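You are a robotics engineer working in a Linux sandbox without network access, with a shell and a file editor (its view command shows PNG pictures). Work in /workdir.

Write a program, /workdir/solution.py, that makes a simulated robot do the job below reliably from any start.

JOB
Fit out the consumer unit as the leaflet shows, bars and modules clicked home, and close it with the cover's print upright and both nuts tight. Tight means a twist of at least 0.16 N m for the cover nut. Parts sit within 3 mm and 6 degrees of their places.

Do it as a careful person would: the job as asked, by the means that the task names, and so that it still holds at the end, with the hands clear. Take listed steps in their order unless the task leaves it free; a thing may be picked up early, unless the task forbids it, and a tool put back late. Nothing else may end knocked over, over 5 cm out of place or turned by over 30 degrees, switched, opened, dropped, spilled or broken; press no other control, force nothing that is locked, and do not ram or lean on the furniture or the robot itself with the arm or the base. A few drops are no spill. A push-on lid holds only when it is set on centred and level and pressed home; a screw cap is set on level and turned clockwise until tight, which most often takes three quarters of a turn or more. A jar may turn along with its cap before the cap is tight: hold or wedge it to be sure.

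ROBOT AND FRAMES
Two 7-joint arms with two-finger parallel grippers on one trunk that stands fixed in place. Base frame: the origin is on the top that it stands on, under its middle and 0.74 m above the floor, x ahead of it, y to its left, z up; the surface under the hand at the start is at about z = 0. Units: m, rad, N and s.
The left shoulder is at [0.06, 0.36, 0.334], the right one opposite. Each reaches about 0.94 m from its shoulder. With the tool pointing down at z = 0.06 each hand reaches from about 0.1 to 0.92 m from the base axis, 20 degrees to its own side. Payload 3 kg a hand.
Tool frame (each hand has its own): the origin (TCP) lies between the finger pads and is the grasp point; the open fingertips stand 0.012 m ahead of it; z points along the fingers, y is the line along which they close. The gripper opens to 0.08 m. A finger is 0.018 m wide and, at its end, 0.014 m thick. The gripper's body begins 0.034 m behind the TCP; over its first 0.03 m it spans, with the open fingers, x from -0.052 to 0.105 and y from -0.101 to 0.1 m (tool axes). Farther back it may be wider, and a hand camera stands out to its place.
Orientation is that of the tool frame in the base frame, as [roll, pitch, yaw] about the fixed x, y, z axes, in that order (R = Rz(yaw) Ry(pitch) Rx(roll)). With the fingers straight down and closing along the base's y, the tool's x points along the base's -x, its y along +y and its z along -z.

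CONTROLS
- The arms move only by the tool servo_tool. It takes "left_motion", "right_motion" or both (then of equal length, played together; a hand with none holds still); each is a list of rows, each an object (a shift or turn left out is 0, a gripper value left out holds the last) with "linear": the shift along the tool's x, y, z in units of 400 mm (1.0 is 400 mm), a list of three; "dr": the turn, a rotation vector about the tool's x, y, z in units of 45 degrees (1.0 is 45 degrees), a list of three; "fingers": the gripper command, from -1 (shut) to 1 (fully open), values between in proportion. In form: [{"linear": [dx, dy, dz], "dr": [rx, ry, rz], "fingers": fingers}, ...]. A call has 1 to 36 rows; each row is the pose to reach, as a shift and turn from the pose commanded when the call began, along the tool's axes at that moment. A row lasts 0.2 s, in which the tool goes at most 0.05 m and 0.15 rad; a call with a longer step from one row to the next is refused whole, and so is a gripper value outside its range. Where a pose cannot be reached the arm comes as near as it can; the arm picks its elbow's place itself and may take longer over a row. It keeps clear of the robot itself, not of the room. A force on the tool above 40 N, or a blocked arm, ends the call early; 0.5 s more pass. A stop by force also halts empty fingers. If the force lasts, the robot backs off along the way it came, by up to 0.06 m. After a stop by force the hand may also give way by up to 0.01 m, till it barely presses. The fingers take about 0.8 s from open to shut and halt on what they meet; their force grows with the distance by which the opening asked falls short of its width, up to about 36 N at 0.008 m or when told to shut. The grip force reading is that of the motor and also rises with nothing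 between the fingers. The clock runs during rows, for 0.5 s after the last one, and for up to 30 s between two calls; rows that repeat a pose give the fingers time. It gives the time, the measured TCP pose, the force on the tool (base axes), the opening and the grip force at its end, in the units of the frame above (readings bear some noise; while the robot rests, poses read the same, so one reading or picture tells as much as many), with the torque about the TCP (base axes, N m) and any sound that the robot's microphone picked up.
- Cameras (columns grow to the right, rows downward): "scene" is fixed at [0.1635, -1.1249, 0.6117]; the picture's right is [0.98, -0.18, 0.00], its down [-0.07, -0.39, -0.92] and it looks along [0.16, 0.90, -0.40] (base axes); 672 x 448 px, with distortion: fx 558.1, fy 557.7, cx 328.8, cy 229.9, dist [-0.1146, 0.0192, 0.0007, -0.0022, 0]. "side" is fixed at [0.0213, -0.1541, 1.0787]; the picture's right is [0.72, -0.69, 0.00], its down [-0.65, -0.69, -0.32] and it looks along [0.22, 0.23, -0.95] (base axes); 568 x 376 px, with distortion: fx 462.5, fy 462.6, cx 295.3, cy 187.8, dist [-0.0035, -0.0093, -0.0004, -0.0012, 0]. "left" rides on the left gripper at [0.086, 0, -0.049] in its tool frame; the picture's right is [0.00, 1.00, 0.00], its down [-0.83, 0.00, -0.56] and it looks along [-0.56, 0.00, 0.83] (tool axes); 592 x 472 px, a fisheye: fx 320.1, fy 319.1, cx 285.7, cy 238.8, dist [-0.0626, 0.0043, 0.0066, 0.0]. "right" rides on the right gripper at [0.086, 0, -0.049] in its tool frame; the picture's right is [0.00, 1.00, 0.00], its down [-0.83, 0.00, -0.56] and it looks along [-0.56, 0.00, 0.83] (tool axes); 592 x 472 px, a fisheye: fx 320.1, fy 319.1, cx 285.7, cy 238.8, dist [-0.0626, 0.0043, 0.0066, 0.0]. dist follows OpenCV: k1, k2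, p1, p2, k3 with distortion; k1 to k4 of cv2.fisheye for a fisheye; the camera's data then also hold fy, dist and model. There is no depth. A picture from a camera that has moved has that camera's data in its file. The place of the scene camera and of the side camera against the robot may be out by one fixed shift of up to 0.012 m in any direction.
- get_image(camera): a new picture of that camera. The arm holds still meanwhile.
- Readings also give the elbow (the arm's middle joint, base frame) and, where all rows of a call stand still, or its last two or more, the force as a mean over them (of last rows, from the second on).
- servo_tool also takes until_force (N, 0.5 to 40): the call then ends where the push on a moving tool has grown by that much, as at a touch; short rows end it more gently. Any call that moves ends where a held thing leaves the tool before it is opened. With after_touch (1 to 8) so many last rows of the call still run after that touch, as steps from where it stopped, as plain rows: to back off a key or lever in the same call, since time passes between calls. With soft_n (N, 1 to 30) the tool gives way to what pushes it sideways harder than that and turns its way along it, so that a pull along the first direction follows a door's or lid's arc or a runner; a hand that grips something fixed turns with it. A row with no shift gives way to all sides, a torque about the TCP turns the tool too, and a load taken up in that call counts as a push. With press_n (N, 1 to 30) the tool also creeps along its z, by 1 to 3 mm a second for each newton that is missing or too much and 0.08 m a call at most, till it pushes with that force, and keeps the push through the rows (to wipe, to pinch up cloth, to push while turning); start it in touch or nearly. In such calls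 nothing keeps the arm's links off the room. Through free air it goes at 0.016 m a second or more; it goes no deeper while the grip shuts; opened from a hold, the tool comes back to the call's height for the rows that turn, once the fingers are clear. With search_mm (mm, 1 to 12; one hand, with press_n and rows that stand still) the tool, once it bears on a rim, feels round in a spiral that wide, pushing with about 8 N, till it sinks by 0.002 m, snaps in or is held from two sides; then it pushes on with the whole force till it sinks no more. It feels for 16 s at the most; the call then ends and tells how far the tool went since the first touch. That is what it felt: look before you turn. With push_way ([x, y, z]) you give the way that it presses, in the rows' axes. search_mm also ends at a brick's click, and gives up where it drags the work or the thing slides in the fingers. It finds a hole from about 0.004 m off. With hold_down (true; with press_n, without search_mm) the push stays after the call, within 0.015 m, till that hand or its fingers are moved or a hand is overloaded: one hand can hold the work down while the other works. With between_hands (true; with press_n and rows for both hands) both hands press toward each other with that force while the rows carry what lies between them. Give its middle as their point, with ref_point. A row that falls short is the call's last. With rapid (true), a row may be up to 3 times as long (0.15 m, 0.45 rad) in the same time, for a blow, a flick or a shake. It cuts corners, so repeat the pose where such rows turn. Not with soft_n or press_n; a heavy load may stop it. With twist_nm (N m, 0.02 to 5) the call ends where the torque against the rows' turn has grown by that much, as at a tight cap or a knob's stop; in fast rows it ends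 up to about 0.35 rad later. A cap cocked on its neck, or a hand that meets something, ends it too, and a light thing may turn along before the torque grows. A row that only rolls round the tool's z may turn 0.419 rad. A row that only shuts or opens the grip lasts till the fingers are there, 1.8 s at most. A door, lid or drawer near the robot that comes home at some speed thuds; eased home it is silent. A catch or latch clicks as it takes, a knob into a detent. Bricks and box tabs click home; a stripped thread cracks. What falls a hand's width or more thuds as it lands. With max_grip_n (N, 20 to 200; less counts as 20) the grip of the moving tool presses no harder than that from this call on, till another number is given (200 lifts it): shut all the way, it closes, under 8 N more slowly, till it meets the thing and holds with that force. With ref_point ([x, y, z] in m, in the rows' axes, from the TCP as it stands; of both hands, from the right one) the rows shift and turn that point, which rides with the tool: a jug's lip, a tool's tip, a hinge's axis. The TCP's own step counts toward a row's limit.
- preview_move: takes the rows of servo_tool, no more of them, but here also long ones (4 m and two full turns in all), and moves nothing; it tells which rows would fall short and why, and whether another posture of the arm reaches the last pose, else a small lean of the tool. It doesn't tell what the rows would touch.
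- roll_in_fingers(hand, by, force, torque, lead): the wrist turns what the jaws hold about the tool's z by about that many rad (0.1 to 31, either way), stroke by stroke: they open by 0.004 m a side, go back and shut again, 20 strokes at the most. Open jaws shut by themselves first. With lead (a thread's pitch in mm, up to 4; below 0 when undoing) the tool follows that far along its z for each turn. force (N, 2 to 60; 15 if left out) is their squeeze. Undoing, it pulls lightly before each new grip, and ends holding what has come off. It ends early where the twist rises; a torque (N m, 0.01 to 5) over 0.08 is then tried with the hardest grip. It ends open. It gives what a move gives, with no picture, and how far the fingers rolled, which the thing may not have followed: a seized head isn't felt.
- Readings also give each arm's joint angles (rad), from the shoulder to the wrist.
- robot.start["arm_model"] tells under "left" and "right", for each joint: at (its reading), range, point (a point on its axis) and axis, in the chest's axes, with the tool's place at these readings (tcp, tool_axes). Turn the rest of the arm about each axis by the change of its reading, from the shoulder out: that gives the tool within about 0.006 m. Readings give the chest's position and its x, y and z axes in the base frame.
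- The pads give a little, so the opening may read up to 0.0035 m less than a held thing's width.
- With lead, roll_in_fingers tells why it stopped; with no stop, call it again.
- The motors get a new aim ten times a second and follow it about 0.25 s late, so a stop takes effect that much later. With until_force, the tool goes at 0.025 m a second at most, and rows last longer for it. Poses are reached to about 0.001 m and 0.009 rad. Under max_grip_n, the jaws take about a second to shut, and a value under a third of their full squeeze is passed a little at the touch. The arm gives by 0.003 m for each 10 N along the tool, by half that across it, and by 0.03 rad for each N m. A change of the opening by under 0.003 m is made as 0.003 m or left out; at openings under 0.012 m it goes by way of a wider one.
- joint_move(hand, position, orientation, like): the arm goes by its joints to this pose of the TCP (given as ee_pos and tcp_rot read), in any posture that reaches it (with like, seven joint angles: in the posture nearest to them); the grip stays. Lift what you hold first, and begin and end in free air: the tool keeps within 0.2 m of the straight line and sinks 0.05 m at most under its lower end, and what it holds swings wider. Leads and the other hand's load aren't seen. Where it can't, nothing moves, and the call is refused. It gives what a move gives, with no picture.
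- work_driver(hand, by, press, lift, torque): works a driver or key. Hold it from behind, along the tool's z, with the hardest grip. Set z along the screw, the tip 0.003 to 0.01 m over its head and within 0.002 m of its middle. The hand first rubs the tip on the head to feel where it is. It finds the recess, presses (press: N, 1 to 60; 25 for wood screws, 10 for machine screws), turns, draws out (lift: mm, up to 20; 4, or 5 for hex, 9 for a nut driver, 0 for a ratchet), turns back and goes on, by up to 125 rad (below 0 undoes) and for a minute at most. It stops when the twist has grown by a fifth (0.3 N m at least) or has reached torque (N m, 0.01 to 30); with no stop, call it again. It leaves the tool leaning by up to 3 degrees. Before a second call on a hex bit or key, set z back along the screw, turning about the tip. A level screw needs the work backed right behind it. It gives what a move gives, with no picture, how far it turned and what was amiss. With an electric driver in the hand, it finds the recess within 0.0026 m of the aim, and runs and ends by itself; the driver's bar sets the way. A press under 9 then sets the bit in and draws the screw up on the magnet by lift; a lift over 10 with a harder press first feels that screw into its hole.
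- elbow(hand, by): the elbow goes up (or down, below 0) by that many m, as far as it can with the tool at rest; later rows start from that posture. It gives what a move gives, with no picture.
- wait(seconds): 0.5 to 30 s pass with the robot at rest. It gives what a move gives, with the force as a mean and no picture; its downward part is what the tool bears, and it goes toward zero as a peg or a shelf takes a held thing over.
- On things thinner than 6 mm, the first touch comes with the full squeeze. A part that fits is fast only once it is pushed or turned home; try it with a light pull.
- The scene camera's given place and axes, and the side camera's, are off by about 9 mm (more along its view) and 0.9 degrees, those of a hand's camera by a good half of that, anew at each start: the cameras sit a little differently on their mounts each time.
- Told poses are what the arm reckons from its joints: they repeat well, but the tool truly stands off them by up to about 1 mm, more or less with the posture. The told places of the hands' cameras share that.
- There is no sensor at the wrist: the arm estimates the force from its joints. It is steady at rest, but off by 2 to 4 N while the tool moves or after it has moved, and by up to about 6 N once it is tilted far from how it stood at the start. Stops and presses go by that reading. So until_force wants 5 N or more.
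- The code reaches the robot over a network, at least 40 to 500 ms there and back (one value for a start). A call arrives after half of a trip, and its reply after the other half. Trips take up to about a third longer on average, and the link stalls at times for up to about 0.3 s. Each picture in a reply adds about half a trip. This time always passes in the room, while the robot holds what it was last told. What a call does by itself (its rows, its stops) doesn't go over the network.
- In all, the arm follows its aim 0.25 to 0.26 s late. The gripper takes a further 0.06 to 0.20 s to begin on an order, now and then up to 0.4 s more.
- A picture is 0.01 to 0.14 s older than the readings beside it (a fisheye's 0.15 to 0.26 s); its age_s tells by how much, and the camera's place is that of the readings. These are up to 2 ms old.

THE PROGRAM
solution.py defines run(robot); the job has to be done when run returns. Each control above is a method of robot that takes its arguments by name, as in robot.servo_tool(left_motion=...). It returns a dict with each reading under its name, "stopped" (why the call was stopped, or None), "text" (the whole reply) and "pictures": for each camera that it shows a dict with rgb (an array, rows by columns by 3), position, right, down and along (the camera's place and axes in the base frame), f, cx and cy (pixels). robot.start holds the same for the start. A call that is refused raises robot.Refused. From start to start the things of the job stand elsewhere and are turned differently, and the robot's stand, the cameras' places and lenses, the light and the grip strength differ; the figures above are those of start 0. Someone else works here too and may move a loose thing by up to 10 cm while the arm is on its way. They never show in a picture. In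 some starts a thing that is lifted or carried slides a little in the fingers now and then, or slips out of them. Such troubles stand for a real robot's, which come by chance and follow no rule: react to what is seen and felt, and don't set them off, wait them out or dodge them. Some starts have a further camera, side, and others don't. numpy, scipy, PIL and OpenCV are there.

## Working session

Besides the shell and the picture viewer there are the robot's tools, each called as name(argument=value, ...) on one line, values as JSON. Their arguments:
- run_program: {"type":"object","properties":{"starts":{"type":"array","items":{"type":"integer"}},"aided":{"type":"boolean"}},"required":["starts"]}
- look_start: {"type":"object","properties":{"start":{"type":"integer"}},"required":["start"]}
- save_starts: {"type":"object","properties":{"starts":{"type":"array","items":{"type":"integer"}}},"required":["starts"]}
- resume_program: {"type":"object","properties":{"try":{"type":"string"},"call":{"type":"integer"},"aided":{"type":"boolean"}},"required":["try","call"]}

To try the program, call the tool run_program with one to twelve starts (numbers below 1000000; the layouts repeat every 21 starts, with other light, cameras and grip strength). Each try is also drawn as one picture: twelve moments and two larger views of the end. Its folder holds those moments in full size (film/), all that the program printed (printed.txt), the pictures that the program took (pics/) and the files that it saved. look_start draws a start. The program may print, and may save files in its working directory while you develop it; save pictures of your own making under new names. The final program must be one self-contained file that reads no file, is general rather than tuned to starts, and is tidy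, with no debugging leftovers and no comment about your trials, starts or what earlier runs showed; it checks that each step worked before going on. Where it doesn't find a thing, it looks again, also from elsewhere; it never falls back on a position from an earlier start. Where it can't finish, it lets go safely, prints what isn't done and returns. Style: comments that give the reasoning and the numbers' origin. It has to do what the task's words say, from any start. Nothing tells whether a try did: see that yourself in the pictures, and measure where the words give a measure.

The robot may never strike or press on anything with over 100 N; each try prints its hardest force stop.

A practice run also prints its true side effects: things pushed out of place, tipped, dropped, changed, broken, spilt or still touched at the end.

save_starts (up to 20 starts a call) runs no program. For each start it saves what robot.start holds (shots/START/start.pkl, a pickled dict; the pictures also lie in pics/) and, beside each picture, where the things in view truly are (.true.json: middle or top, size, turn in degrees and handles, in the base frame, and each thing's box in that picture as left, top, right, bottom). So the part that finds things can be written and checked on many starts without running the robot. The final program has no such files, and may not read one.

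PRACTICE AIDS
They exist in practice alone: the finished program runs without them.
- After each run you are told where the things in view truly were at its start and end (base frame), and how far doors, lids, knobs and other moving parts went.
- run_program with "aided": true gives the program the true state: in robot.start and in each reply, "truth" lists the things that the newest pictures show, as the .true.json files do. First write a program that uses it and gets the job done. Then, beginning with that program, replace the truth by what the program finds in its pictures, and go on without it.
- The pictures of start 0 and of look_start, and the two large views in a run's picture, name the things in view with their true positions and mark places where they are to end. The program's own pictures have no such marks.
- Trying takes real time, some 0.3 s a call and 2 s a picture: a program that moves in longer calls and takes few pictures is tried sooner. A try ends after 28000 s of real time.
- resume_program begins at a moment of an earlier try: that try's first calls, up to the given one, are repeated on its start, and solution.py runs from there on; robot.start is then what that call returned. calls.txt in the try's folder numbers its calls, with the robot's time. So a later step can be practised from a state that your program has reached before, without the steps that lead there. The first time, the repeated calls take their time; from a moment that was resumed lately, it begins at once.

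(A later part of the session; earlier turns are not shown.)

```bash
cd /workdir && cat src/i_grasp.py src/i_turn.py
```

```text
# ---------------------------------------------------------------- choosing a grasp

RELEASE = 5 * MM  # how much wider than a thing the jaws open to let go of it in a tight place
DIP = 9  # degrees by which the comb goes in aslant


class Grasp:
    """The tool's pose G in a thing's frame, the thing's width there and the opening to come with."""

    def __init__(self, cost, G, width, opening, seats=False, held=None):
        self.cost, self.G, self.width, self.opening = cost, G, width, opening
        self.seats = seats  # the thing may go home in this grasp, if there is room for the hand
        self.held = inv(G) if held is None else held


def from_above(cost, point, yaw, lean, width, opening, seats=True, skew=0):
    """A grasp given in mm and degrees. Jaws that close askew turn the thing into line."""
    G, aligned = (pose(np.array(point) * MM, downward(angle * DEG, lean * DEG)) for angle in (yaw + skew, yaw))
    return Grasp(cost, G, width * MM, opening * MM, seats, inv(aligned))


def grasps(kind):
    """Ways to hold a thing, the plainest first. The odd ones serve only to move it out of a corner."""
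    found = []
    for yaw, lean in itertools.product((0, 180), (0, 15, -15, 30, -30, 45, -45, 60, -60)):
        cost = 0.6 * abs(lean)
        aside = np.sin(lean * DEG) * (1 if yaw else -1)  # how far the hand leans over to the thing's right
        drop = 12 * np.cos(lean * DEG) + 9 * abs(aside)  # the fingers' lowest corner below the TCP
        if kind in MODULES:
            # By the nose, 3 mm above the shoulders, with the fingers clear of the neighbour on the left.
            wide = kind in ('red', 'yellow')
            x = 3 * (not wide) + 7 * aside
            found.append(from_above(cost, (x, 0, SHOULDER + 3 + drop), yaw, lean, 45, 58, -0.1 < aside < 0.6))
            if abs(lean) > 40:
                found.append(from_above(cost + 5, (np.sign(aside) * (8 + 9 * wide), 0, SHOULDER + 2 + drop), yaw, lean, 45, 58, False))
            width = 35.6 if wide else 17.6
            found += [from_above(40 + cost + 0.3 * abs(y), (0, y, z), yaw + 90, lean, width, width + 12, False)
                      for y, z in ((0, 58), (15, 58), (-15, 58), (30, 38), (-30, 38))]
        elif kind in BARS and abs(lean) <= 30:
            # Low on the plastic, or by the brass where the hand must stay high. Off the middle a bar would droop.
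            found += [from_above(cost, (0, 0, 4.5 + drop), yaw, lean, 14, 28), from_above(cost + 20, (0, 0, 15.5 + drop), yaw, lean, 8, 22)]
        elif kind == 'inlet':
            for skew in (0, 25, -25):
                found += [from_above(cost + abs(skew), (0, 0, 12 + drop), yaw, lean, 13.6, 28 + 0.5 * abs(skew),
                                skew == 0 and abs(lean) <= 30, skew),
                          from_above(cost + 15 + 1.5 * abs(skew), (0, 0, 12 + drop), yaw + 90, lean, 30.4, 46, False, 0.6 * skew)]
        elif kind == 'comb' and lean == 0:
            # Near one end and by the top 7 mm, so that the far end dips when the hand is upright.
            found += [from_above(0, (end * 38, 0, 26), yaw, end * DIP * (1 if yaw else -1), 8, 24) for end in (-1, 1)]
        elif kind == 'cover' and abs(lean) <= 30:
            found += [from_above(cost, (0, y, COVER_TOP + 2.5 + drop), yaw, lean, 12, 30) for y in (-60, 60)]
        elif kind == 'nut' and abs(lean) <= 30:
            found += [from_above(cost, (0, 0, 10.5 + drop), yaw + swing, lean, 19.5, 34, lean == 0) for swing in range(0, 180, 30)]
    return sorted(found, key=lambda g: g.cost)


def hand_gap(poses, opening, solids):
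    poses = np.array(poses)
    return box_gap(carry_balls(poses[:, :3, :3], poses[:, :3, 3], balls(HAND_BALLS + finger_balls(opening))), solids)


def access(arm, T, opening, solids, load, margin=0.002, straight=False, own=()):
    """The best way down to the tool pose T and up again: (cost, posture above, pose above), or None.

    `load` are points of what the hand brings or takes, in the tool frame, and `own` its boxes as it lies.
    A `straight` way is upright.
    """
    def load_gap(P):
        return box_gap(carry_balls(P[None, :3, :3], P[None, :3, 3], load), solids)[0]

    def cramped(P):
        return hand_gap([P], opening, solids) < margin or (own and hand_gap([P], opening, own) < 0.0005)

    fingers, sunk = balls(finger_balls(opening)), min(load_gap(T), 0)
    if cramped(T) or (own and arm.has_failed_at(T)):
        return None
    outward = (T[:3, 3] - arm.chain.shoulder) * [1, 1, 0]
    ways = [UP] if straight else [UP, UP - 0.7 * T[:3, 2], UP - 4 * T[:3, 2], UP + 0.6 * outward / np.linalg.norm(outward)]
    options, tried = arm.ranked(T, fingers, low=True), []
    for cost, start in options:
        # From a much twisted posture the servo swings the elbow back, and the tool strays meanwhile.
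        twisted = abs(start[2]) + abs(wrap(start[4], np.pi)) > 1.6
        if twisted or len(tried) > 3 or any(np.abs(start - q).max() < 0.3 for q in tried):
            continue
        tried.append(start)
        for way in ways:
            q = start
            if any(cramped(moved(T, way / way[2] * rise)) for rise in (0.0075, 0.0225)):
                continue
            for rise in np.arange(0.015, 0.25, 0.015):
                above = moved(T, way / way[2] * rise)
                q = arm.chain.follow(q, above)
                if arm.spare(q[None], fingers, low=True)[0] < 0 or cramped(above) or load_gap(above) < sunk - 0.001:
                    break
                if rise > 0.055 and arm.spare(q[None], np.r_[fingers, load])[0] > 0.002:
                    return cost + 5 * (way is not UP), q, above
    return None


class Choice:
    """An arm and a grasp for a thing, with the way to it."""

    def __init__(self, cost, arm, grasp, way):
        self.cost, self.arm, self.grasp, self.posture, self.above = cost, arm, grasp, way[1], way[2]


def twins(kind, T):
    """The poses in which a thing looks and works the same."""
    count = {'nut': 12, 'neutral': 2, 'earth': 2, 'inlet': 2, 'comb': 2}.get(kind, 1)
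    return [T @ flat(0, 0, 2 * np.pi * i / count) for i in range(count)]


def delivery(arm, thing, held, width, goals, margin=-0.0005):
    """The best way to bring a held thing down to one of some goals: (cost, posture above, pose above, goal), or None."""
    solids, load = arm.cell.solids(without=thing), thing.shape.wire(held)
    ways = []
    for goal in goals:
        way = access(arm, goal @ inv(held), width, solids, np.zeros((1, 4)), margin, straight=True)
        if way and hand_gap([goal @ inv(held)], width + RELEASE, solids) > margin:
            q, above = way[1:]
            for _ in range(10):
                if arm.spare(q[None], np.r_[balls(finger_balls(width)), load])[0] > 0.002:
                    ways.append((way[0], q, above, goal))
                    break
                above = raised(above, 0.015)
                q = arm.chain.follow(q, above)
    return min(ways, key=lambda w: w[0], default=None)


def choose(cell, thing, T, goal=None, limit=np.inf):
    """The best grasp on a thing at T; with a goal, one in which it can also go home there."""
    solids, own, best = cell.solids(without=thing), thing.shape.solids(T), None
    for grasp in grasps(thing.kind):
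        if grasp.cost > (best.cost if best else limit) - 8:
            break
        for arm in cell.arms if goal is None or grasp.seats else ():
            way = access(arm, T @ grasp.G, grasp.opening, solids, thing.shape.wire(grasp.held), own=own)
            home = way and (goal is None and (0,) or delivery(arm, thing, grasp.held, grasp.width, twins(thing.kind, goal)))
            if home:
                cost = grasp.cost + way[0] + home[0] + 20 * np.linalg.norm(T[:2, 3] - arm.chain.shoulder[:2])
                if cost < (best.cost if best else limit):
                    best = Choice(cost, arm, grasp, way)
    return best


def arcs(T, ahead):
    """Ways for a bar to glide along its own length (`ahead` is 1 or -1) while it turns, as lists of poses."""
    for length, bend in itertools.product(np.arange(0.03, 0.2, 0.03), np.arange(-75, 76, 15) * DEG):
        count = int(length / 0.01)
        half = flat(0, 0, bend / count / 2)
        if abs(bend) < length / 0.07:  # in a tighter curve the end would be dragged sideways
            yield list(itertools.accumulate([half @ pose((ahead * 0.01, 0, 0)) @ half] * count, np.matmul, initial=T))


def fingerholds(cell, bar, ahead, solids):
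    """Ways to set the shut fingertips on a bar's front end, best first: (cost, arm, tool pose on the bar, way down)."""
    found = []
    for yaw, lean in itertools.product(range(0, 360, 15), (55, 50, 45, 35, 20, -20, -30, -40)):
        # The fingertips' lower edge is 9 mm off the tool's axis and 12 mm ahead of the TCP.
        G = pose((ahead * 0.03, 0, 0.022), downward(yaw * DEG, lean * DEG)) @ pose((0.009 * np.sign(lean), 0, -0.012))
        hand = apply(bar.T @ G, balls(HAND_BALLS)[:, :3])
        if min(np.linalg.norm(hand[:, :2] - arm.chain.shoulder[:2], axis=1).min() for arm in cell.arms) < 0.105:
            continue
        for arm in cell.arms:
            way = access(arm, bar.T @ G, SHUT, solids, np.zeros((1, 4)), 0.004)
            if way:
                found.append((way[0] + 0.3 * abs(lean) + 0.3 * abs(yaw % 180 - 90), arm, G, way))
    return sorted(found, key=lambda hold: hold[0])


def glide_plans(cell, bar, goal):
    """A bar that lies across the way to an arm's base leaves no room for the hand's long side. Fingertips on its
    top can tow it elsewhere; only along its length, or it would topple.

    Yields (arm, the tool's pose on the bar, way down, the bar's poses), the most promising first.
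    """
    solids, outline = cell.solids(without=bar), bar.shape.wire(WORLD)[::3]
    bases = np.array([arm.chain.shoulder[:2] for arm in cell.arms])
    ends = []
    for ahead in (-1, 1):
        holds = fingerholds(cell, bar, ahead, solids)
        for path in arcs(bar.T, ahead):
            poses = np.array(path)
            points = carry_balls(poses[:, :3, :3], poses[:, :3, 3], outline)
            room = np.minimum(box_gap(points, solids[1:]), np.linalg.norm(points[..., None, :2] - bases, axis=-1).min(axis=(1, 2)) - 0.075)
            inside = [cv2.pointPolygonTest(cell.table, tuple(map(float, T[:2, 3])), True) for T in (path[0], path[-1])]
            if room.min() > min(room[0] - 0.001, 0.008) and inside[1] > min(inside[0], 0.02):
                sides = apply(path[-1], [(0, -0.1, 0), (0, 0.1, 0), (0, 0, 0)])[:, None, :2]  # the hand will reach so far
                merit = min(np.linalg.norm(sides - bases, axis=-1).min(), 0.15) + 0.5 * min(room[-1], 0.03) - 0.0005 * len(path)
                ends.append((merit, path, holds))
    for target in (goal, None):
        for _, path, holds in sorted(ends, key=lambda end: -end[0]):
            tows = (hold for hold in holds if hand_gap(path @ hold[2], SHUT, solids).min() > 0.004
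                    and all(hold[1].clear_along(hold[3][1], [hold[3][2], *(path @ hold[2])], SHUT)))
            tow = next(tows, None)
            if tow and (target is None or choose(cell, bar, path[-1], target, limit=65)):
                yield tow[1:] + (path,)


# ---------------------------------------------------------------- standing up what has fallen

@functools.lru_cache
def pinches(kind):
    """Every way to close the jaws on two parallel faces of a thing: tool poses, widths, and the areas that the pads get."""
    shape, found = SHAPES[kind], []
    pad = np.array(list(itertools.product(range(-8, 9, 2), range(-7, 12, 2))))
    finger = np.array(list(itertools.product(np.arange(-10.5, 11, 3), np.arange(-22.5, 14, 3))))
    for axis in range(3):
        # The thing's near and far surfaces along the closing axis, on a 1 mm grid across it.
        frame = np.roll(np.eye(3), axis - 1, axis=0)
        half = np.abs(frame.T) @ shape.size / 2 / MM
        x, z = np.meshgrid(np.arange(-100, 101), np.arange(-100, 101), indexing='ij')
        starts = shape.centre + np.c_[x.ravel(), 0 * x.ravel(), z.ravel()] * MM @ frame.T
        faces = [1 - shape.cast(starts + s * frame[:, 1], np.tile(-s * frame[:, 1], (len(starts), 1)))[0].reshape(x.shape) for s in (1, -1)]
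        places = np.array(list(itertools.product(*(np.r_[-np.arange(3, h + 10, 3), np.arange(0, h + 10, 3)] for h in half[[0, 2]]))))
        for R in turn(1, np.arange(0, 360, 15) * DEG):
            under = [np.round(places[:, None] + part @ R[::2, ::2].T).astype(int) + 100 for part in (pad, finger)]
            pads, fingers = ([face[spots[..., 0], spots[..., 1]] for face in faces] for spots in under)
            outer = [np.maximum(p.max(axis=1), f.max(axis=1)) for p, f in zip(pads, fingers)]
            touch = [p > o[:, None] - 0.4 * MM for p, o in zip(pads, outer)]
            # Pads that bear on different spots would twist the thing out.
            area = np.minimum(np.minimum(*(t.sum(axis=1) for t in touch)), 3 * (touch[0] & touch[1]).sum(axis=1) + 6) * 4
            width = outer[0] + outer[1]
            for i in np.flatnonzero((area >= 12) & (width < 0.069) & (width > 0.006)):
                middle = shape.centre + frame @ (places[i, 0] * MM, (outer[0][i] - outer[1][i]) / 2, places[i, 1] * MM)
                found += [(pose(middle, frame @ R @ turn(2, flip)), width[i], area[i]) for flip in (0, np.pi)]
    return [np.array(column) for column in zip(*found)]


def over_table(tools, openings):
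    """How far the hand is above the table: the corners of its fingertips exactly, the rest less 3 mm to spare."""
    tips = tools[:, 2, 3] + 0.012 * tools[:, 2, 2] - 0.009 * np.abs(tools[:, 2, 0]) - (openings / 2 + 0.014) * np.abs(tools[:, 2, 1])
    body = carry_balls(tools[:, :3, :3], tools[:, :3, 3], balls(HAND_BALLS))
    return np.minimum(tips, (body[..., 2] - body[..., 3]).min(axis=1) - 0.003)


def resting_poses(kind):
    """(turnings still needed, pose) for the ways in which a thing may be set down. The comb does not stand on its teeth."""
    return sorted(((TURNINGS[kind][i], SHAPES[kind].resting(FACES[i])) for i in range(kind == 'comb', 5) if TURNINGS[kind][i] < 3),
                  key=lambda rest: rest[0])


def turnings(cell, thing, T, most=2):
    """Yields, best first, (choice, turnings left, resting pose): how to take a thing that lies at T, and how it can be
    set down in that grasp. Leaning one way to take it and the other way to set it down turns it by a quarter."""
    G, width, area = pinches(thing.kind)
    tools, opening = T @ G, np.minimum(width + 0.014, OPEN)
    lean, roll = np.arccos(np.clip(-tools[:, 2, 2], -1, 1)) / DEG, np.arcsin(np.abs(tools[:, 2, 1]).clip(0, 1)) / DEG
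    usable = np.flatnonzero((lean < 62) & (roll < 40) & (over_table(tools, opening) > 0.0012))
    # A thing droops where its weight has a long lever on a small patch of the pads.
    lever = np.linalg.norm((tools[:, :3, 3] - apply(T, thing.shape.centre))[:, :2], axis=1) / MM
    cost = 0.25 * lean + 0.3 * roll + (100 + 4 * lever) / np.sqrt(np.minimum(area, 200))
    solids, own = cell.solids(without=thing), thing.shape.solids(T)
    near = [s for s in solids[1:] if box_gap(np.r_[T[:3, 3], 0.26][None], [s]) < 0] + own
    for part in np.array_split(usable, len(usable) // 200 + 1):
        for size in np.unique(opening[part].round(3)):
            same = part[opening[part].round(3) == size]
            gap = hand_gap(tools[same], size, near) / MM
            cost[same] += np.where(gap > 0.7, 4 * np.clip(5 - gap, 0, 5), np.inf)
    options = []
    for left, rest in resting_poses(thing.kind):
        there = rest @ G[usable]
        fits = (np.abs(there[:, 2, 1]) < 0.01) & (there[:, 2, 2] < 0.01) & (over_table(there, opening[usable]) > 0.002)
        totals = cost[usable] + 70 * left + 0.25 * np.arccos(np.clip(-there[:, 2, 2], -1, 1)) / DEG
        options += [(total, i, left, rest) for total, i in zip(totals[fits], usable[fits]) if np.isfinite(total) and left <= most]
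    tried = collections.Counter()
    for total, i, left, rest in sorted(options, key=lambda o: o[0]):
        for arm in sorted(cell.arms, key=lambda arm: np.linalg.norm(arm.chain.shoulder - T[:3, 3])):
            key = arm.side, G[i, :3, :3].round(2).tobytes(), left
            tried[key] += 1
            if tried[key] in (1, 6):
                grasp = Grasp(cost[i], G[i], width[i], opening[i])
                way = access(arm, tools[i], opening[i], solids, thing.shape.wire(grasp.held), 0.0005, own=own)
                if way:
                    tried[key] = 6
                    yield Choice(total, arm, grasp, way), left, rest
```

```bash
cd /workdir && cat src/j_handle.py
```

```text
# ---------------------------------------------------------------- taking, carrying and putting down

TOUCH = 8  # N: twice the error of the force reading while the arm moves


def sight(arm, thing):
    """Measure a thing on the table afresh from where the arm stands, and see that its neighbours are still there."""
    cell, view = arm.cell, arm.look()
    for other in [t for t in cell.things if not t.seated and np.linalg.norm(t.T[:2, 3] - thing.T[:2, 3]) < 0.13]:
        scene = cell.scene(without=other)
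        edges = Edges(view, other.shape, other.T, scene)
        if other is thing or (len(edges.points) > 40 and edges.support(other.T[None], 3)[0] < 0.3):
            # A long thing also fits fairly well when it has moved along its length, so the search is widened once.
            first = refine([view], other.shape, other.T, scene, span=6)
            T, support = max(first, refine([view], other.shape, first[0], scene, span=18), key=lambda found: found[1])
            debug(f'sight {other.kind} {support:.2f}', inv(other.T) @ T)
            if support > (0.5 if other is thing else 0.3):
                other.T = T if other is thing else other.T
            else:
                cell.lose(other)
                raise Trouble(f'the {other.kind} is no longer in its place')


def check_load(arm):
    if arm.opening < arm.width - 4 * MM:
        raise Trouble(f'the {arm.load.kind} has slipped out of the fingers')


def pick(choice, thing):
    """False if it turns out that the hand cannot get there that way. A grasp that fails is not tried again."""
    arm, grasp, planned = choice.arm, choice.grasp, thing.T @ choice.grasp.G
    arm.take_over()
    try:
        arm.travel(choice.posture)
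    except NoWay:
        arm.failures.append(planned)
        return False
    if arm.opening < 0.055:
        arm.grip(0.06)
    sight(arm, thing)
    T, way = thing.T @ grasp.G, (choice.above - planned)[:3, 3]
    above, near = moved(T, way), moved(T, way / way[2] * 0.04)
    arm.failures.append(T)
    if hand_gap([T, near], grasp.opening, arm.cell.solids(without=thing)).min() < 0.0005 or not arm.reaches([above, near, T]):
        return False
    arm.move(above, opening=grasp.opening)
    arm.move(near, step=0.015)
    touched = arm.go(T, step=0.005, until_force=TOUCH)
    blocked = touched and np.linalg.norm((arm.tool - T)[:3, 3]) > 2.5 * MM
    if not blocked:
        if touched:
            arm.go(raised(arm.aim, 0.7 * MM))
        arm.grip(SHUT)
    if blocked or not -4 * MM < arm.opening - grasp.width < 2.5 * MM:
        arm.grip(grasp.opening)
        arm.go(above)
        arm.cell.lose(thing)
        raise Trouble(f'the fingers did not close on the {thing.kind} as they should')
    arm.failures.pop()
    # The jaws centre and align the thing; along the pads it stays where it was, however far off the hand has stopped.
    arm.load, arm.held, arm.width = thing, moved(grasp.held, (inv(arm.tool) @ T)[:3, 3] * [1, 0, 1]), arm.opening
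    arm.move(above, step=0.015)
    check_load(arm)
    return True


def locate_unit(cell, view):
    """The unit as this camera sees it now, so that the camera's and the arm's own errors cancel."""
    fixed = cell.clipped()
    shape = Shape(np.concatenate([SHAPES['unit'].rows] + [t.shape.shifted((inv(cell.unit) @ t.T)[:3, 3]) for t in fixed]))
    others = [(t.shape, t.T) for t in cell.things if t not in fixed]
    unit, support = fit([view], shape, cell.unit, others, [0.0015] * 3 + [0.004] * 3, (4, 3, 2, 1.5))
    debug(f'unit {support:.2f}', inv(cell.unit) @ unit)
    return unit if support > 0.6 else cell.unit


def observe(arm):
    """From one picture: how the load sits in the fingers, and where the unit is."""
    cell, thing, view = arm.cell, arm.load, arm.look()
    check_load(arm)
    others, T = cell.scene(without=thing), arm.tool @ arm.held
    # Flat pads leave a thing free only to slide between them and to turn about their common axis.
    slid = scan([view], thing.shape, T, others, grid(x=np.arange(-9, 9.1, 1.5), z=np.arange(-6, 12.1, 1.5), pitch=range(-16, 17, 4)), 3, arm.tool)
    slid, slid_support = fit([view], thing.shape, T, others, (0.003, 0.0005, 0.003, 0.005, 0.04, 0.005), (4, 3, 2, 1.5), arm.tool, slid)
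    T, support = fit([view], thing.shape, T, others, (0.0004, 0.0003, 0.0004, 0.003, 0.005, 0.003), (3, 2, 1.5), arm.tool)
    debug(f'held {thing.kind} {support:.2f}', inv(arm.tool) @ T @ inv(arm.held))
    debug(f'slid {thing.kind} {slid_support:.2f}', inv(arm.tool) @ slid @ inv(arm.held))
    if slid_support > support + 0.08:
        T, support = slid, slid_support
    if support < 0.45:
        raise Trouble(f'the {thing.kind} does not sit in the fingers as it should')
    arm.held, thing.T = inv(arm.tool) @ T, T
    return locate_unit(cell, view)


def carry(arm, goals):
    """Bring the load above the one of some equal goals that suits the arm, and return that."""
    way = delivery(arm, arm.load, arm.held, arm.width, goals, margin=-0.002)
    if way is None:
        raise Trouble(f'the {arm.side} arm cannot bring the {arm.load.kind} there in this grasp')
    arm.travel(way[1])
    check_load(arm)
    return way[3]


def let_go(arm, opening):
    """Take the weight off, open, and rise till the hand is above everything."""
    arm.go(arm.tool)
    arm.load.T = arm.tool @ arm.held
    arm.grip(opening)
    arm.load = None
    withdraw(arm)


def withdraw(arm):
    """Straight up until the hand and its load are above everything."""
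    T, q = arm.aim, arm.q
    for _ in range(12):
        if box_gap(arm.chain.body(q[None], arm.burden())[-1], arm.cell.keep_out()[-2:])[0] > TRAVEL_GAP + 0.003:
            break
        T = raised(T, 0.015)
        q = arm.chain.follow(q, T)
    if T is not arm.aim:
        arm.go(T, step=0.015)


def put_down(arm, spot):
    thing = arm.load
    carry(arm, [spot])
    T = spot @ inv(arm.held)
    arm.move(raised(T, 0.03), step=0.015)
    arm.go(raised(T, -0.003), step=0.003, until_force=TOUCH - 2)
    check_load(arm)
    let_go(arm, arm.width + 12 * MM)
    thing.T, thing.tries = spot, 0


def free_spots(arm, thing, grasp, rest, away=None):
    """Up to twelve clear places, best first, where an arm can set a thing down in a resting pose; not near `away`."""
    cell = arm.cell
    solids, plain, outline = cell.solids(without=thing), grasps(thing.kind)[0], thing.shape.wire(rest)[::3]
    spots = []
    for x, y in itertools.product(np.arange(0.15, 0.5, 0.025), np.arange(-0.5, 0.5, 0.025)):
        inside = cv2.pointPolygonTest(cell.table, (float(x), float(y)), True)
        near = [s for s in solids if np.linalg.norm(s[0][:2, 3] - (x, y)) < np.linalg.norm(s[1]) + 0.2]
        if inside < min(np.linalg.norm(outline[:, :2], axis=1).max(), 0.08) or box_gap(balls([(x / MM, y / MM, 10, 18)]), near[1:]) < 0:
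            continue
        if away is not None and np.linalg.norm(away.T[:2, 3] - (x, y)) < 0.15:
            continue
        poses = np.array([flat(x, y, yaw_of(cell.unit) + yaw) for yaw in np.arange(-180, 180, 30) * DEG])
        room = box_gap(carry_balls(poses[:, :3, :3], poses[:, :3, 3], outline), near[1:])
        poses = poses @ rest
        fits = (room > 0.014) & (hand_gap(poses @ inv(grasp.held), grasp.width + 12 * MM, near[1:]) > 0.003)
        if rest[2, 2] > 0.9:
            fits &= hand_gap(poses @ plain.G, plain.opening, near) > 0.002
        from_bases = min([np.hypot(x, y)] + [np.linalg.norm(arm.chain.shoulder[:2] - (x, y)) for arm in cell.arms])
        # Best are roomy places away from the mast and the arms' bases that need a short trip and little turning.
        spots += [(min(r, 0.05) + 0.3 * min(from_bases, 0.28) - 0.03 * np.linalg.norm(thing.T[:2, 3] - (x, y))
                   - 0.008 * np.linalg.norm(untwist(inv(thing.T) @ T)[3:]), T) for r, T in zip(room[fits], poses[fits])]
    usable = (T for _, T in sorted(spots, key=lambda s: -s[0])[:400] if delivery(arm, thing, grasp.held, grasp.width + 7 * MM, [T], margin=0.001))
    return list(itertools.islice(usable, 12))


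def onward(cell, thing, spots, goal, limit=np.inf):
    """Of some places for a thing, the one from which it best goes on to its goal, or at least can be taken at less cost than `limit`."""
    for target, most in ((goal, 22), (goal, 35), (goal, 65), (None, min(50, limit))):
        for T in spots:
            if choose(cell, thing, T, target, limit=most):
                return T
    return None


def set_aside(arm, goal):
    """Put down whatever the hand holds, the right way up if it can."""
    cell, thing = arm.cell, arm.load
    grasp = Grasp(0, inv(arm.held), arm.width, arm.width)
    homes = [T for t in cell.things if t.kind == 'holder' and thing.kind == 'comb' for T in twins('comb', t.T)]
    home = delivery(arm, thing, arm.held, arm.width, homes)
    if home:
        return put_down(arm, home[3])
    for left, rest in resting_poses(thing.kind):
        spots = free_spots(arm, thing, grasp, rest)
        if spots:
            best = None if left else onward(cell, thing, spots, goal)
            return put_down(arm, spots[0] if best is None else best)
    raise Trouble(f'there is no room to put the {thing.kind} down')


def stand_up(cell, thing, goal):
    """Bring a fallen thing one turning nearer to standing. False if no hand can."""
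    for choice, left, rest in itertools.islice(turnings(cell, thing, thing.T), 10):
        spots = free_spots(choice.arm, thing, choice.grasp, rest)
        if left:
            spot = next((T for T in spots[::3] if next(turnings(cell, thing, T, most=left - 1), None)), None)
        else:
            spot = onward(cell, thing, spots, goal)
        if spot is not None:
            debug(f'turn {thing.kind} {choice.arm.side} cost {choice.cost:.0f} left {left} w {choice.grasp.width:.3f} {_fmt(thing.T @ choice.grasp.G)} -> {_fmt(spot @ choice.grasp.G)}')
            if pick(choice, thing):
                put_down(choice.arm, spot)
                cell.lose(thing)  # only a new look tells that it stands, and which way round
            return True
    return False


def tow(cell, bar, goal):
    """Draw a bar out of a corner with the fingertips. False if no hand can."""
    for arm, G, (_, posture, above), path in itertools.islice(glide_plans(cell, bar, goal), 0, 24, 3):
        arm.take_over()
        arm.travel(posture)
        sight(arm, bar)
        tools, above = bar.T @ inv(path[0]) @ path @ G, bar.T @ inv(path[0]) @ above
        debug(f'tow {arm.side} {_fmt(tools[0])} -> {_fmt(tools[-1])}')
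        if not arm.reaches([above, *tools]):
            continue
        way = (above - tools[0])[:3, 3] / (above - tools[0])[2, 3]
        arm.move(above, opening=SHUT)
        arm.move(moved(tools[0], 0.012 * way), step=0.015)
        arm.move(raised(tools[0], 0.004), step=0.004)
        arm.go(raised(tools[0], -0.004), step=0.001, until_force=TOUCH - 2)
        # One more millimetre adds about 4 N, so that the fingertips stay on through the arm's small errors.
        sink = arm.tool[2, 3] - tools[0][2, 3] - MM
        arm.play([raised(T, sink) for T in tools], until_force=25)
        bar.T = flat(*(arm.tool @ inv(G))[:2, 3], yaw_of(arm.tool @ inv(G)))
        withdraw(arm)
        return True
    return False


def shift(cell, thing, goal):
    """Stand a thing in a better place; if no hand can get at it, a neighbour that is in the way. False if neither works."""
    def in_the_way(other):
        cell.things.remove(other)
        way = next(turnings(cell, thing, thing.T), None) if thing.fallen else choose(cell, thing, thing.T)
        cell.things.append(other)
        return way

    near = [t for t in cell.loose() if t is not thing and not t.fallen and t.kind != 'comb'
            and np.linalg.norm(t.T[:2, 3] - thing.T[:2, 3]) < 0.13 + t.shape.radius / 2]
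    for mover in itertools.chain([] if thing.fallen else [thing], filter(in_the_way, near)):
        choice = choose(cell, mover, mover.T)
        if choice and mover is thing:
            spot = onward(cell, thing, free_spots(choice.arm, thing, choice.grasp, resting_poses(thing.kind)[0][1]), goal, choice.cost - 10)
        else:
            spot = choice and next(iter(free_spots(choice.arm, mover, choice.grasp, resting_poses(mover.kind)[0][1], thing)), None)
        if spot is not None:
            debug(f'shift {mover.kind} {choice.arm.side} cost {choice.cost:.0f} {_fmt(mover.T @ choice.grasp.G)} {_fmt(spot)}')
            if pick(choice, mover):
                put_down(choice.arm, spot)
            return True
    return False


def fetch(cell, kind, goals):
    """Take a thing of this kind so that it can go to its goal. First all that has fallen is stood up, from the top
    down; and if no thing can be taken so, one is moved to a better place."""
    goal = goals[kind]
    for _ in range(14):
        if cell.last_seen or not cell.loose(kind):
            find_again(cell)
        fallen = sorted((t for t in cell.things if t.fallen), key=lambda t: -apply(t.T, t.shape.centre)[2])
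        if any(stand_up(cell, t, goals[t.kind]) for t in fallen):
            continue
        things = cell.loose(kind)
        if not things:
            raise Trouble(f'no loose {kind} is to be seen')
        choices = [(None if t.fallen else choose(cell, t, t.T, goal, 65), t) for t in things]
        choice, thing = min(choices, key=lambda c: c[0].cost if c[0] else np.inf)
        if choice:
            debug(f'choice {choice.arm.side} cost {choice.cost:.0f} q {choice.posture.round(1)} {_fmt(thing.T @ choice.grasp.G)}')
            if pick(choice, thing):
                return choice.arm
        elif kind in BARS and not thing.fallen and tow(cell, thing, goal):
            continue
        elif not any(shift(cell, t, goal) for t in things):
            break
    for arm in cell.arms:
        arm.failures.clear()  # with nothing else left, they get another chance
    raise Trouble(f'no hand can get at the {kind}')
```

```bash
cd /workdir && cat src/k_seat.py src/l_close.py src/y_run.py; cat dev/hook.py dev/m2.py dev/mk.sh dev/sum.sh
```

```text
# ---------------------------------------------------------------- setting parts in

def at(x, y, z):
    return pose(np.array([x, y, z]) * MM)


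def press(arm, wanted):
    """Push down from a touch until one more catch holds, or `wanted` in all. False if 30 N are not enough.

    The arm gives 3 to 5 mm for each 10 N and stops by itself at 40 N.
    """
    arm.go(arm.tool)  # a neighbour that was pushed out of its catch snaps back now, and must not be counted
    idle, wanted = arm.force, min(wanted, arm.cell.clicks + 1)
    for _ in range(14):
        # A pressing arm also bends sideways; its aim follows, or friction would take up the push.
        push = arm.force - idle
        step = -2 * MM if push[2] < 20 else -1.2 * MM
        if arm.cell.clicks >= wanted or push[2] > 30 or arm.go(moved(arm.aim, np.r_[0.15 * MM * push[:2], step]), step=0.003):
            break
    return arm.cell.clicks >= wanted


def fingertips_on(arm, T):
    """Set the open fingertips down on something at the tool pose T in the unit. Returns that pose as it was seen."""
    cell, opening = arm.cell, 0.06
    ways = [(access(arm, cell.unit @ P, opening, cell.solids(), np.zeros((1, 4)), -0.002, True), P) for P in (T, T @ flat(0, 0, np.pi))]
    if not any(way for way, _ in ways):
        raise NoWay(f'the {arm.side} hand cannot get there')
    way, T = min((w for w in ways if w[0]), key=lambda w: w[0][0])
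    arm.take_over()
    arm.grip(opening)
    arm.travel(way[1])
    T = locate_unit(cell, arm.look()) @ T
    arm.move(raised(T, 0.025), step=0.015)
    arm.go(raised(T, -0.004), step=0.002, until_force=TOUCH - 2)
    return T


def press_again(cell):
    """While a catch is open, press one part after another, the newest first: modules on their shoulders, bars on top."""
    wanted = len(cell.clipped())
    for thing in sorted(cell.clipped(), key=lambda t: (t.kind in BARS, t.T[1, 3])):
        top, yaw = (22, 90 * DEG) if thing.kind in BARS else (SHOULDER, 0)
        for arm in cell.arms[::-1] if cell.clicks < wanted else ():
            with contextlib.suppress(NoWay):
                fingertips_on(arm, inv(cell.unit) @ thing.T @ pose((0, 0, (top + 12) * MM), downward(yaw)))
                press(arm, wanted)
                withdraw(arm)
                break
    if cell.clicks < wanted:
        print('All parts have been pressed again, but one click is still missing.')
    cell.clicks = wanted


def line_up(arm, place, entry, lead=np.eye(4)):
    """Bring the load to 5 mm above its guides, which start `entry` above its place. Returns that place as seen from there."""
    cell = arm.cell
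    place = inv(cell.unit) @ carry(arm, twins(arm.load.kind, cell.unit @ place))
    T = observe(arm) @ lead @ place @ inv(arm.held)
    if not arm.reaches([raised(T, entry + 0.02), raised(T, -0.008)]):
        raise Trouble(f'the {arm.side} arm cannot get down to the place of the {arm.load.kind}')
    arm.move(pose((*T[:2, 3], arm.aim[2, 3]), T[:3, :3]))
    arm.move(raised(T, entry + 0.025), step=0.015)
    arm.move(raised(T, entry + 0.005), step=0.005, until_force=TOUCH + 4)
    return observe(arm) @ place


def home_in(arm, goal, height, points):
    """Bring some points of the load `height` above where they are at its goal, to within 0.3 mm sideways.

    The joints stick, so the tool stops up to 1 mm beside its aim, but much alike each time it comes down from above.
    Returns the goal to aim at.
    """
    aim = goal
    for _ in range(6):
        arm.move(raised(aim, height + 0.006) @ inv(arm.held), step=0.005)
        arm.move(raised(aim, height) @ inv(arm.held), step=0.002)
        reached = raised(arm.tool @ arm.held, -height)
        debug('home', inv(goal) @ reached)
        if np.abs(apply(reached, points) - apply(goal, points))[:, :2].max() < 0.3 * MM:
            break
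        aim = aim @ twist(0.7 * untwist(inv(reached) @ goal))
    return aim


def feel_down(arm, goal, entry, sunk, tries):
    """Lower the load to within `sunk` of its goal. If it lands on a rim, try again beside that, by `tries` in mm."""
    for dx, dy in tries:
        T = moved(goal, arm.cell.unit[:3, :3] @ (dx * MM, dy * MM, 0)) @ inv(arm.held)
        arm.move(raised(T, entry + 0.002), step=0.004)
        arm.go(raised(T, -0.001), step=0.002, until_force=TOUCH - 2)
        check_load(arm)
        debug(f'touch {dx} {dy}', inv(goal) @ arm.tool @ arm.held)
        if arm.tool[2, 3] - T[2, 3] < sunk:
            return
        arm.move(pose((*arm.aim[:2, 3], T[2, 3] + entry + 0.002), T[:3, :3]), step=0.004)
    raise Trouble(f'the {arm.load.kind} does not go in')


ROUND = [(0, 0), (0, 0.8), (0, -0.8), (1.2, 0), (-1.2, 0), (1.2, 1.2), (-1.2, -1.2), (1.2, -1.2), (-1.2, 1.2)]


def click_home(arm, goal, place):
    thing = arm.load
    clicked = press(arm, len(arm.cell.clipped()) + 1)
    debug(f'pressed {clicked}', inv(goal) @ arm.tool @ arm.held)
    if not clicked:
        raise Trouble(f'the {thing.kind} does not click')
    let_go(arm, arm.width + RELEASE + MM)
    thing.T, thing.seated = arm.cell.unit @ place, True


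def fit_bar(arm, place):
    """The pocket's rim is 3 mm high and leaves 1 mm all round. The camera tells a bar's place least well along its length."""
    goal = home_in(arm, line_up(arm, place, 0.003), 0.005, [(-0.04, 0, 0), (0.04, 0, 0)])
    feel_down(arm, goal, 0.003, 0.002, [(x, 0) for x in (0, 1.2, -1.2, 2.5, -2.5)] + ROUND)
    click_home(arm, goal, place)


def fit_module(arm, place):
    """Down beside the row, then along the rail to its place; the catch takes within about 1.5 mm of that.

    If it has not clicked before, the module goes on till the tool lags behind its aim, at its neighbour.
    """
    goal, left = line_up(arm, place, 0.0055, at(4, 0, 0)), -arm.cell.unit[:3, 0]
    feel_down(arm, goal, 0.0055, 0.004, [(2.5, dy) for dy in (0, 0.8, -0.8, 1.6, -1.6)])
    arm.go(raised(arm.tool, 0.7 * MM))
    for _ in range(10):
        gap, lag = np.array([goal - arm.tool @ arm.held, arm.aim - arm.tool])[:, :3, 3] @ left / MM
        if gap < (-2 if arm.load.tries else 0.2) or lag > 1.5:
            break
        arm.go(moved(arm.aim, max(gap - lag - 0.8, 0.5) * MM * left), step=0.0007)
    debug(f'beside lag {lag:.1f}', inv(goal) @ arm.tool @ arm.held)
    click_home(arm, goal, place)


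def placed(arm, thing, place):
    """Whether a picture shows a thing in its place, to within 2 mm."""
    cell, view = arm.cell, arm.look()
    thing.T = cell.unit @ place
    goal = locate_unit(cell, view) @ place
    T, support = fit([view], thing.shape, goal, cell.scene(without=thing), [0.002] * 3 + [0.02] * 3, (4, 3, 2, 1.5))
    debug(f'placed {support:.2f}', inv(goal) @ T)
    return support > 0.7 and np.linalg.norm((T - goal)[:3, 3]) < 2 * MM


def confirm(arm, thing, place):
    thing.seated = placed(arm, thing, place)
    if not thing.seated:
        arm.cell.lose(thing)
        raise Trouble(f'the {thing.kind} is not down in its place')


def fit_inlet(arm, place):
    """An inlet slides down over the wall by its own weight; nothing clicks."""
    thing, goal = arm.load, line_up(arm, place, 0.024)
    feel_down(arm, goal, 0.024, 0.012, ROUND)
    let_go(arm, arm.width + 8 * MM)
    confirm(arm, thing, place)


# ---------------------------------------------------------------- comb, cover and nuts

COMB_SEAT = at(0, SLOT_Y, RAIL_SEAT + SHOULDER - TOOTH)
TIGHT = 0.16  # N m, from the job


def dip_comb(arm, hover):
    """A finger does not fit between the comb and the modules' noses, so the comb cannot be held till it is in.
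    Held aslant, its far tooth reaches 6 mm into its slot. That guides the other teeth as the comb drops."""
    cell = arm.cell
    hover = inv(cell.unit) @ carry(arm, twins('comb', cell.unit @ hover))
    above = arm.aim
    arm.move(moved(above, -0.095 * cell.unit[:3, 1]))  # grey on grey does not show, so it is measured over the wood
    observe(arm)
    arm.move(above)
    arm.move(raised(cell.unit @ hover @ inv(arm.held), 0.012), step=0.015)
    unit = locate_unit(cell, arm.look())
    end = np.sign(inv(arm.held)[0, 3])
    far = at(-54 * end, 0, 0)
    # Swinging down about the slot's rim draws the tooth's tip 0.5 mm outward.
    goal = unit @ hover @ at(0.5 * end + (0, 1.3, -1.3)[arm.load.tries % 3], 0, 0) @ far @ pose(R=turn(1, -end * DIP * DEG)) @ inv(far)
    tips = apply(inv(unit) @ goal @ inv(arm.held), [(-0.009, 0, 0.012), (0.009, 0, 0.012)])[:, 2].min()
    T = home_in(arm, raised(goal, (RAIL_SEAT + NOSE + 1) * MM - tips), 0.009, far[None, :3, 3]) @ inv(arm.held)
    lever = np.cross((T @ arm.held @ far - T)[:3, 3], UP)

    def borne():
        """The upward push on the far tooth, from the force and, less exactly, from the torque."""
        return 0.7 * arm.force[2] + 0.3 * arm.torque @ lever / (lever @ lever)

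    def beside(*offset):
        return moved(T, unit[:3, :3] @ offset * MM)

    # The tooth has 0.85 mm of play. Weaving from side to side, it also finds its slot from twice as far.
    weave = [(0, 7), (0, 5.5), (0, 4.5), (1, 4.2), (1.8, 4), (0.6, 3.7), (-0.6, 3.4), (-1.8, 3), (-0.6, 2.6), (0, 2), (0, 1), (0, 0)]
    idle = borne()
    blocked = arm.play([beside(0, y, z) for y, z in weave], until_force=TOUCH + 4)
    # On top of a module the tooth bears about 3.5 N, at which the comb turns in the fingers. Then it is slid about.
    for x, y in () if blocked else ((1.8, 0), (-1.8, 0), (0, 1.5), (0, -1.5), (3.3, 0), (-3.3, 0), (0, 0)):
        check_load(arm)
        debug(f'comb borne {borne() - idle:.1f} {arm.force} {arm.torque}', inv(T) @ arm.tool)
        if borne() - idle < 1.7:
            return
        arm.go(beside(x, y, 0), step=0.001)
    raise Trouble('the comb does not find its slots')


def fit_comb(arm, hover):
    cell, comb = arm.cell, arm.load
    dip_comb(arm, hover)
    let_go(arm, 0.013)
    comb.T = cell.unit @ COMB_SEAT
    T = fingertips_on(arm, COMB_SEAT @ pose((0, 0.003, 0.033), downward(90 * DEG)))
    debug('touch', inv(T) @ arm.tool)
    if arm.tool[2, 3] > T[2, 3] + 2 * MM:
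        arm.go(arm.aim, press_n=12, search_mm=3)
        debug('searched', inv(T) @ arm.tool)
    comb.seated = abs(arm.tool[2, 3] - T[2, 3]) < 2 * MM
    arm.go(arm.tool)
    withdraw(arm)
    if not comb.seated:
        cell.lose(comb)
        raise Trouble('the comb is not down in its slots')


def fit_cover(arm, place):
    """The window leaves 0.7 mm round the modules' noses, the holes 1 mm round the studs."""
    cover, goal = arm.load, line_up(arm, place, 0.016)
    goal = home_in(arm, goal, 0.015, [(side * STUD_X * MM, 0, COVER_TOP * MM) for side in (-1, 1)])
    feel_down(arm, goal, 0.013, 0.003, ROUND[:1])
    let_go(arm, 0.024)
    confirm(arm, cover, place)


def roll(arm, T, **options):
    """From the tool pose T, roll the nut in the fingers. True if its twist has risen to the torque asked for."""
    arm.move(pose(arm.aim[:3, 3], T[:3, :3]))
    arm.move(T, step=0.004)
    arm.cell.call('roll_in_fingers', hand=arm.side, **options)
    arm.aim = arm.tool
    debug(f'rolled {options} {_fmt(arm.tool)} {arm.opening}')
    if arm.opening < 0.015:
        arm.grip(0.03)
        raise Trouble('the nut is no longer between the fingers')
    return 'twist' in (arm.cell.stopped or '')


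def tighten(arm, hub):
    """Short strokes with the hardest grip, each over one of the knurl's twelve corners, to half as much again as is asked.
    If the jaws ride over the corners before that, they take hold deeper, for which there is room across the row."""
    across = yaw_of(arm.tool) + wrap(yaw_of(arm.cell.unit) - yaw_of(arm.tool), np.pi)
    for deeper, share in ((0, 1.5), (7, 1.5), (7, 1.3), (7, 1.1)):
        if roll(arm, pose(hub - deeper * MM * UP, downward(across + 0.3)), by=0.6, lead=0.1, force=60, torque=share * TIGHT):
            return True
    return False


def fit_nut(arm, place):
    """The stud's top 3.5 mm lead the nut in; its thread then takes about six turns of 1 mm."""
    cell, nut = arm.cell, arm.load
    goal = line_up(arm, place, 0.014)
    feel_down(arm, home_in(arm, raised(goal, 0.006), 0.006, np.zeros((1, 3))), 0.004, 0.0018, ROUND)
    # The fingers sweep all round the stud, so their tips stay 2.5 mm above the modules' levers.
    hub = moved(goal, (RAIL_SEAT + LEVER + 2.5 + 12) * MM * UP - place[2, 3] * UP)[:3, 3]
    arm.load, nut.T = None, cell.unit @ place
    try:
        for turns in range(12):
            if (roll(arm, pose(hub, downward(yaw_of(arm.tool))), by=6.3, lead=1, torque=0.08) or turns > 6) and tighten(arm, hub):
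                break
        else:
            raise Trouble('the nut does not get tight')
    except Trouble:
        cell.lose(nut)
        raise
    withdraw(arm)
    confirm(arm, nut, place)


# ---------------------------------------------------------------- the job

STEPS = ([('neutral', fit_bar, at(-POCKET_X, POCKET_Y, POCKET_SEAT)), ('earth', fit_bar, at(POCKET_X, POCKET_Y, POCKET_SEAT))]
         + [('inlet', fit_inlet, at(side * NOTCH_X, WALL_Y, NOTCH_SEAT)) for side in (-1, 1)]
         + [(colour, fit_module, at(x, 0, RAIL_SEAT)) for colour, x in ROW]
         + [('comb', fit_comb, raised(COMB_SEAT, 0.021)), ('cover', fit_cover, at(0, 0, WALL_TOP))]
         + [('nut', fit_nut, at(side * STUD_X, 0, WALL_TOP + COVER_TOP)) for side in (1, -1)])


def recover(cell):
    """After a trouble: note what has slipped away, and get the hands up."""
    for arm in cell.arms:
        cell.call('wait', seconds=0.5)
        arm.aim = arm.tool
        if arm.load is not None and arm.opening < arm.width - 4 * MM:
            arm.load.T = arm.tool
            cell.lose(arm.load)
            arm.load = None
        withdraw(arm)


def do_step(cell, index):
    """One step, with new attempts as long as there is hope. What has twice failed to go in is put down and taken afresh."""
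    kind, method, place = STEPS[index]
    goals = {kind: cell.unit @ place for kind, _, place in STEPS + STEPS[:index:-1] + [STEPS[index]]}
    for _ in range(10):
        try:
            arm = next((arm for arm in cell.arms if arm.load is not None), None)
            if arm and (arm.load.kind != kind or arm.load.tries % (3 if kind == 'comb' else 2) == 0):
                set_aside(arm, goals[arm.load.kind])
                arm = None
            if not arm:
                press_again(cell)
            arm = arm or fetch(cell, kind, goals)
            try:
                return method(arm, place)
            finally:
                if arm.load is not None:
                    arm.load.tries += 1
        except Trouble as trouble:
            print(f'{kind}: {trouble}')
            recover(cell)
    raise Trouble(f'the {kind} could not be fitted')


def clear_hands(cell):
    """Put down what a hand still holds, on the table if there is room or else gently where it is, and park both."""
    for arm in cell.arms:
        with contextlib.suppress(Trouble):
            recover(cell)
            if arm.load is not None:
                with contextlib.suppress(Trouble):
                    set_aside(arm, None)
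            if arm.load is not None:
                arm.go(raised(arm.aim, -arm.aim[2, 3]), step=0.005, until_force=TOUCH)
                let_go(arm, arm.width + 12 * MM)
    for arm in cell.arms:
        with contextlib.suppress(Trouble):
            arm.park()


def run(robot):
    cell, done = Cell(robot), 0
    try:
        survey(cell)
        while done < len(STEPS):
            do_step(cell, done)
            done += 1
        print('The consumer unit is fitted out and closed, and both nuts are tight.')
    except Trouble as trouble:
        print(f'Stopped: {trouble}. Not fitted:', ', '.join(kind for kind, *_ in STEPS[done:]))
    finally:
        clear_hands(cell)


# ================================================================ development aids
import pickle, time, base64, zlib
np.set_printoptions(precision=4, suppress=True, linewidth=200)
_LOG = open('log.txt', 'w'); _print = print
def print(*a, **k): _print(*a, **k, file=_LOG, flush=True)
_N = {'call': 0, 'view': 0, 'clock': 0}
_look, _call = Arm.look, Cell.call
def _fmt(T): return f'{(T[:3,3]*1000).round(1)} yaw {yaw_of(T)/DEG:.1f} tilt {np.arccos(min(1,abs(T[2,2])))/DEG:.1f}'
def debug(text, T=None): print('   '+text, '' if T is None else ' '.join(f'{v:.1f}' if i<3 else f'{v:.0f}' for i,v in enumerate(untwist(T)*1000)))
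def call(self, control, **a):
    try: r = _call(self, control, **a)
    except Trouble as t: print('   !!', str(t)[:260]); raise
    _N['call'] += 1; _N['clock'] = r['clock']
    side = a.get('hand') or ('left' if 'left_motion' in a else 'right' if 'right_motion' in a else None)
    if side and ((VERBOSE and (control != 'joint_move' or VERBOSE > 1) and (VERBOSE > 1 or abs(getattr(self, side).force).max() > 5)) or r['stopped'] or r.get('heard')):
        arm = getattr(self, side)
        st = r['stopped'] or ''; st = 'touch' if 'changed by as much' in st else st.split('): ')[-1][:70]
        print(f"   [{r['clock']:.0f}] {control[:5]} {side[0]}", *(arm.tool[:3,3]*1000).round(1), 'F', *arm.force.round().astype(int), f'w{arm.opening*1000:.1f}', r.get('heard') or '', st)
    return r
def look(self):
    self.cell.call('wait', seconds=0.5)
    r = self.cell.listen(self.cell.robot.get_image(camera=self.side)); p = r['pictures'][self.side]
    v = View(p, self.tool, self.opening, self.mount, self.white); v.n = _N['view']; _N['view'] += 1
    q = {k: x for k, x in p.items() if k != 'rgb'}
    cv2.imwrite(f'v{v.n:03d}.png', p['rgb'][..., ::-1])
    c = self.cell
    pickle.dump(dict(pic=q, tool=self.tool, opening=self.opening, mount=self.mount, white=self.white, side=self.side, unit=c.unit, leaflet=c.leaflet, q=self.q, truth=r.get('truth'),
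                     things=[(t.kind, t.T, t.seated) for t in c.things], load=self.load and (self.load.kind, self.held)), open(f'v{v.n:03d}.pkl', 'wb'))
    if VERBOSE: print(f'   v{v.n}', end='')
    return v
Arm.look, Cell.call = look, call
VERBOSE = False
class Counted:
    def __init__(self, robot): self._r = robot; self.start = robot.start; self.Refused = robot.Refused; self.n = 0
    def __getattr__(self, k):
        f = getattr(self._r, k)
        def g(**a):
            r = f(**a); self.n += 1
            return r
        return g
def checkpoint(cell, name):
    st = dict(n=cell.robot.n, clicks=cell.clicks, unit=cell.unit, table=cell.table, leaflet=cell.leaflet, things=[{k: v for k, v in vars(t).items() if k != 'shape'} for t in cell.things], view=_N['view'],
              start={k: v for k, v in cell.robot.start.items() if k not in ('pictures', 'truth', 'text')},
              arms={a.side: dict({k: v for k, v in vars(a).items() if k not in ('cell', 'chain', 'load')}, load=None if a.load is None else cell.things.index(a.load)) for a in cell.arms})
    pickle.dump(st, open(f'ck_{name}.pkl', 'wb')); print(f'== checkpoint {name} after call {cell.robot.n} clock {_N["clock"]:.0f} cpu {time.process_time():.0f}')
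def begin(robot):
    robot = Counted(robot)
    if not STATE: return Cell(robot)
    st = pickle.loads(zlib.decompress(base64.b64decode(STATE))); robot.start = st['start']; robot.n = st['n']; _N['view'] = st['view']
    cell = Cell(robot); cell.unit, cell.table, cell.leaflet = st['unit'], st['table'], st.get('leaflet')
    for d in st['things']:
        t = Thing(d['kind'], d['T']); vars(t).update(d); cell.things.append(t)
    cell.clicks = st.get('clicks', len(cell.clipped()))
    for a in cell.arms:
        vars(a).update(st['arms'][a.side]); a.load = None if a.load is None else cell.things[a.load]
    return cell
STATE = ''
FIRST, LAST = 0, 99
def run(robot):
    global VERBOSE
    cell = begin(robot)
    try:
        if not STATE:
            survey(cell); checkpoint(cell, 'survey')
        elif not any(t.kind == 'holder' for t in cell.things):
            cell.things += [Thing('holder', t.T) for t in cell.things if t.kind == 'comb']
        VERBOSE = True
        for i, step in list(enumerate(STEPS))[sum(t.seated and t.kind != 'holder' for t in cell.things):LAST]:
            print('STEP', i, step[0])
            do_step(cell, i)
            checkpoint(cell, i)
        _print('done')
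    except Trouble as t:
        _print('gave up', t)
    clear_hands(cell)
#!/bin/bash
# mk.sh main.py [checkpoint.pkl]
cd /workdir; cat src/[a-y]_*.py dev/hook.py "$1" > solution.py
if [ -n "$2" ]; then python3 -c "
import sys,base64,zlib,pickle
b=open('$2','rb').read(); print('resume at call',pickle.loads(b)['n'],file=sys.stderr); print('STATE =',repr(base64.b64encode(zlib.compress(b)).decode()))" >> solution.py; fi
python3 -m py_compile solution.py
#!/bin/bash
for d in /workdir/runs/$1_*; do echo "== $(basename $d) snaps $(grep -o snap $d/log.txt | wc -l) pops $(grep -o pop $d/log.txt | wc -l)"
grep -n -e '^[a-zA-Z]' -e 'force.: 60' -e leaflet -e 'passed its' -e searched -e 'comb borne' -e '  turn ' -e 'blocked' $d/log.txt | grep -v -e STEP | sed 's/; the commanded pose.*//; s/stopped in row . //; s/the force on the tool passed its//; s/(the readings.*//' | cut -c1-${2:-150}; done
```

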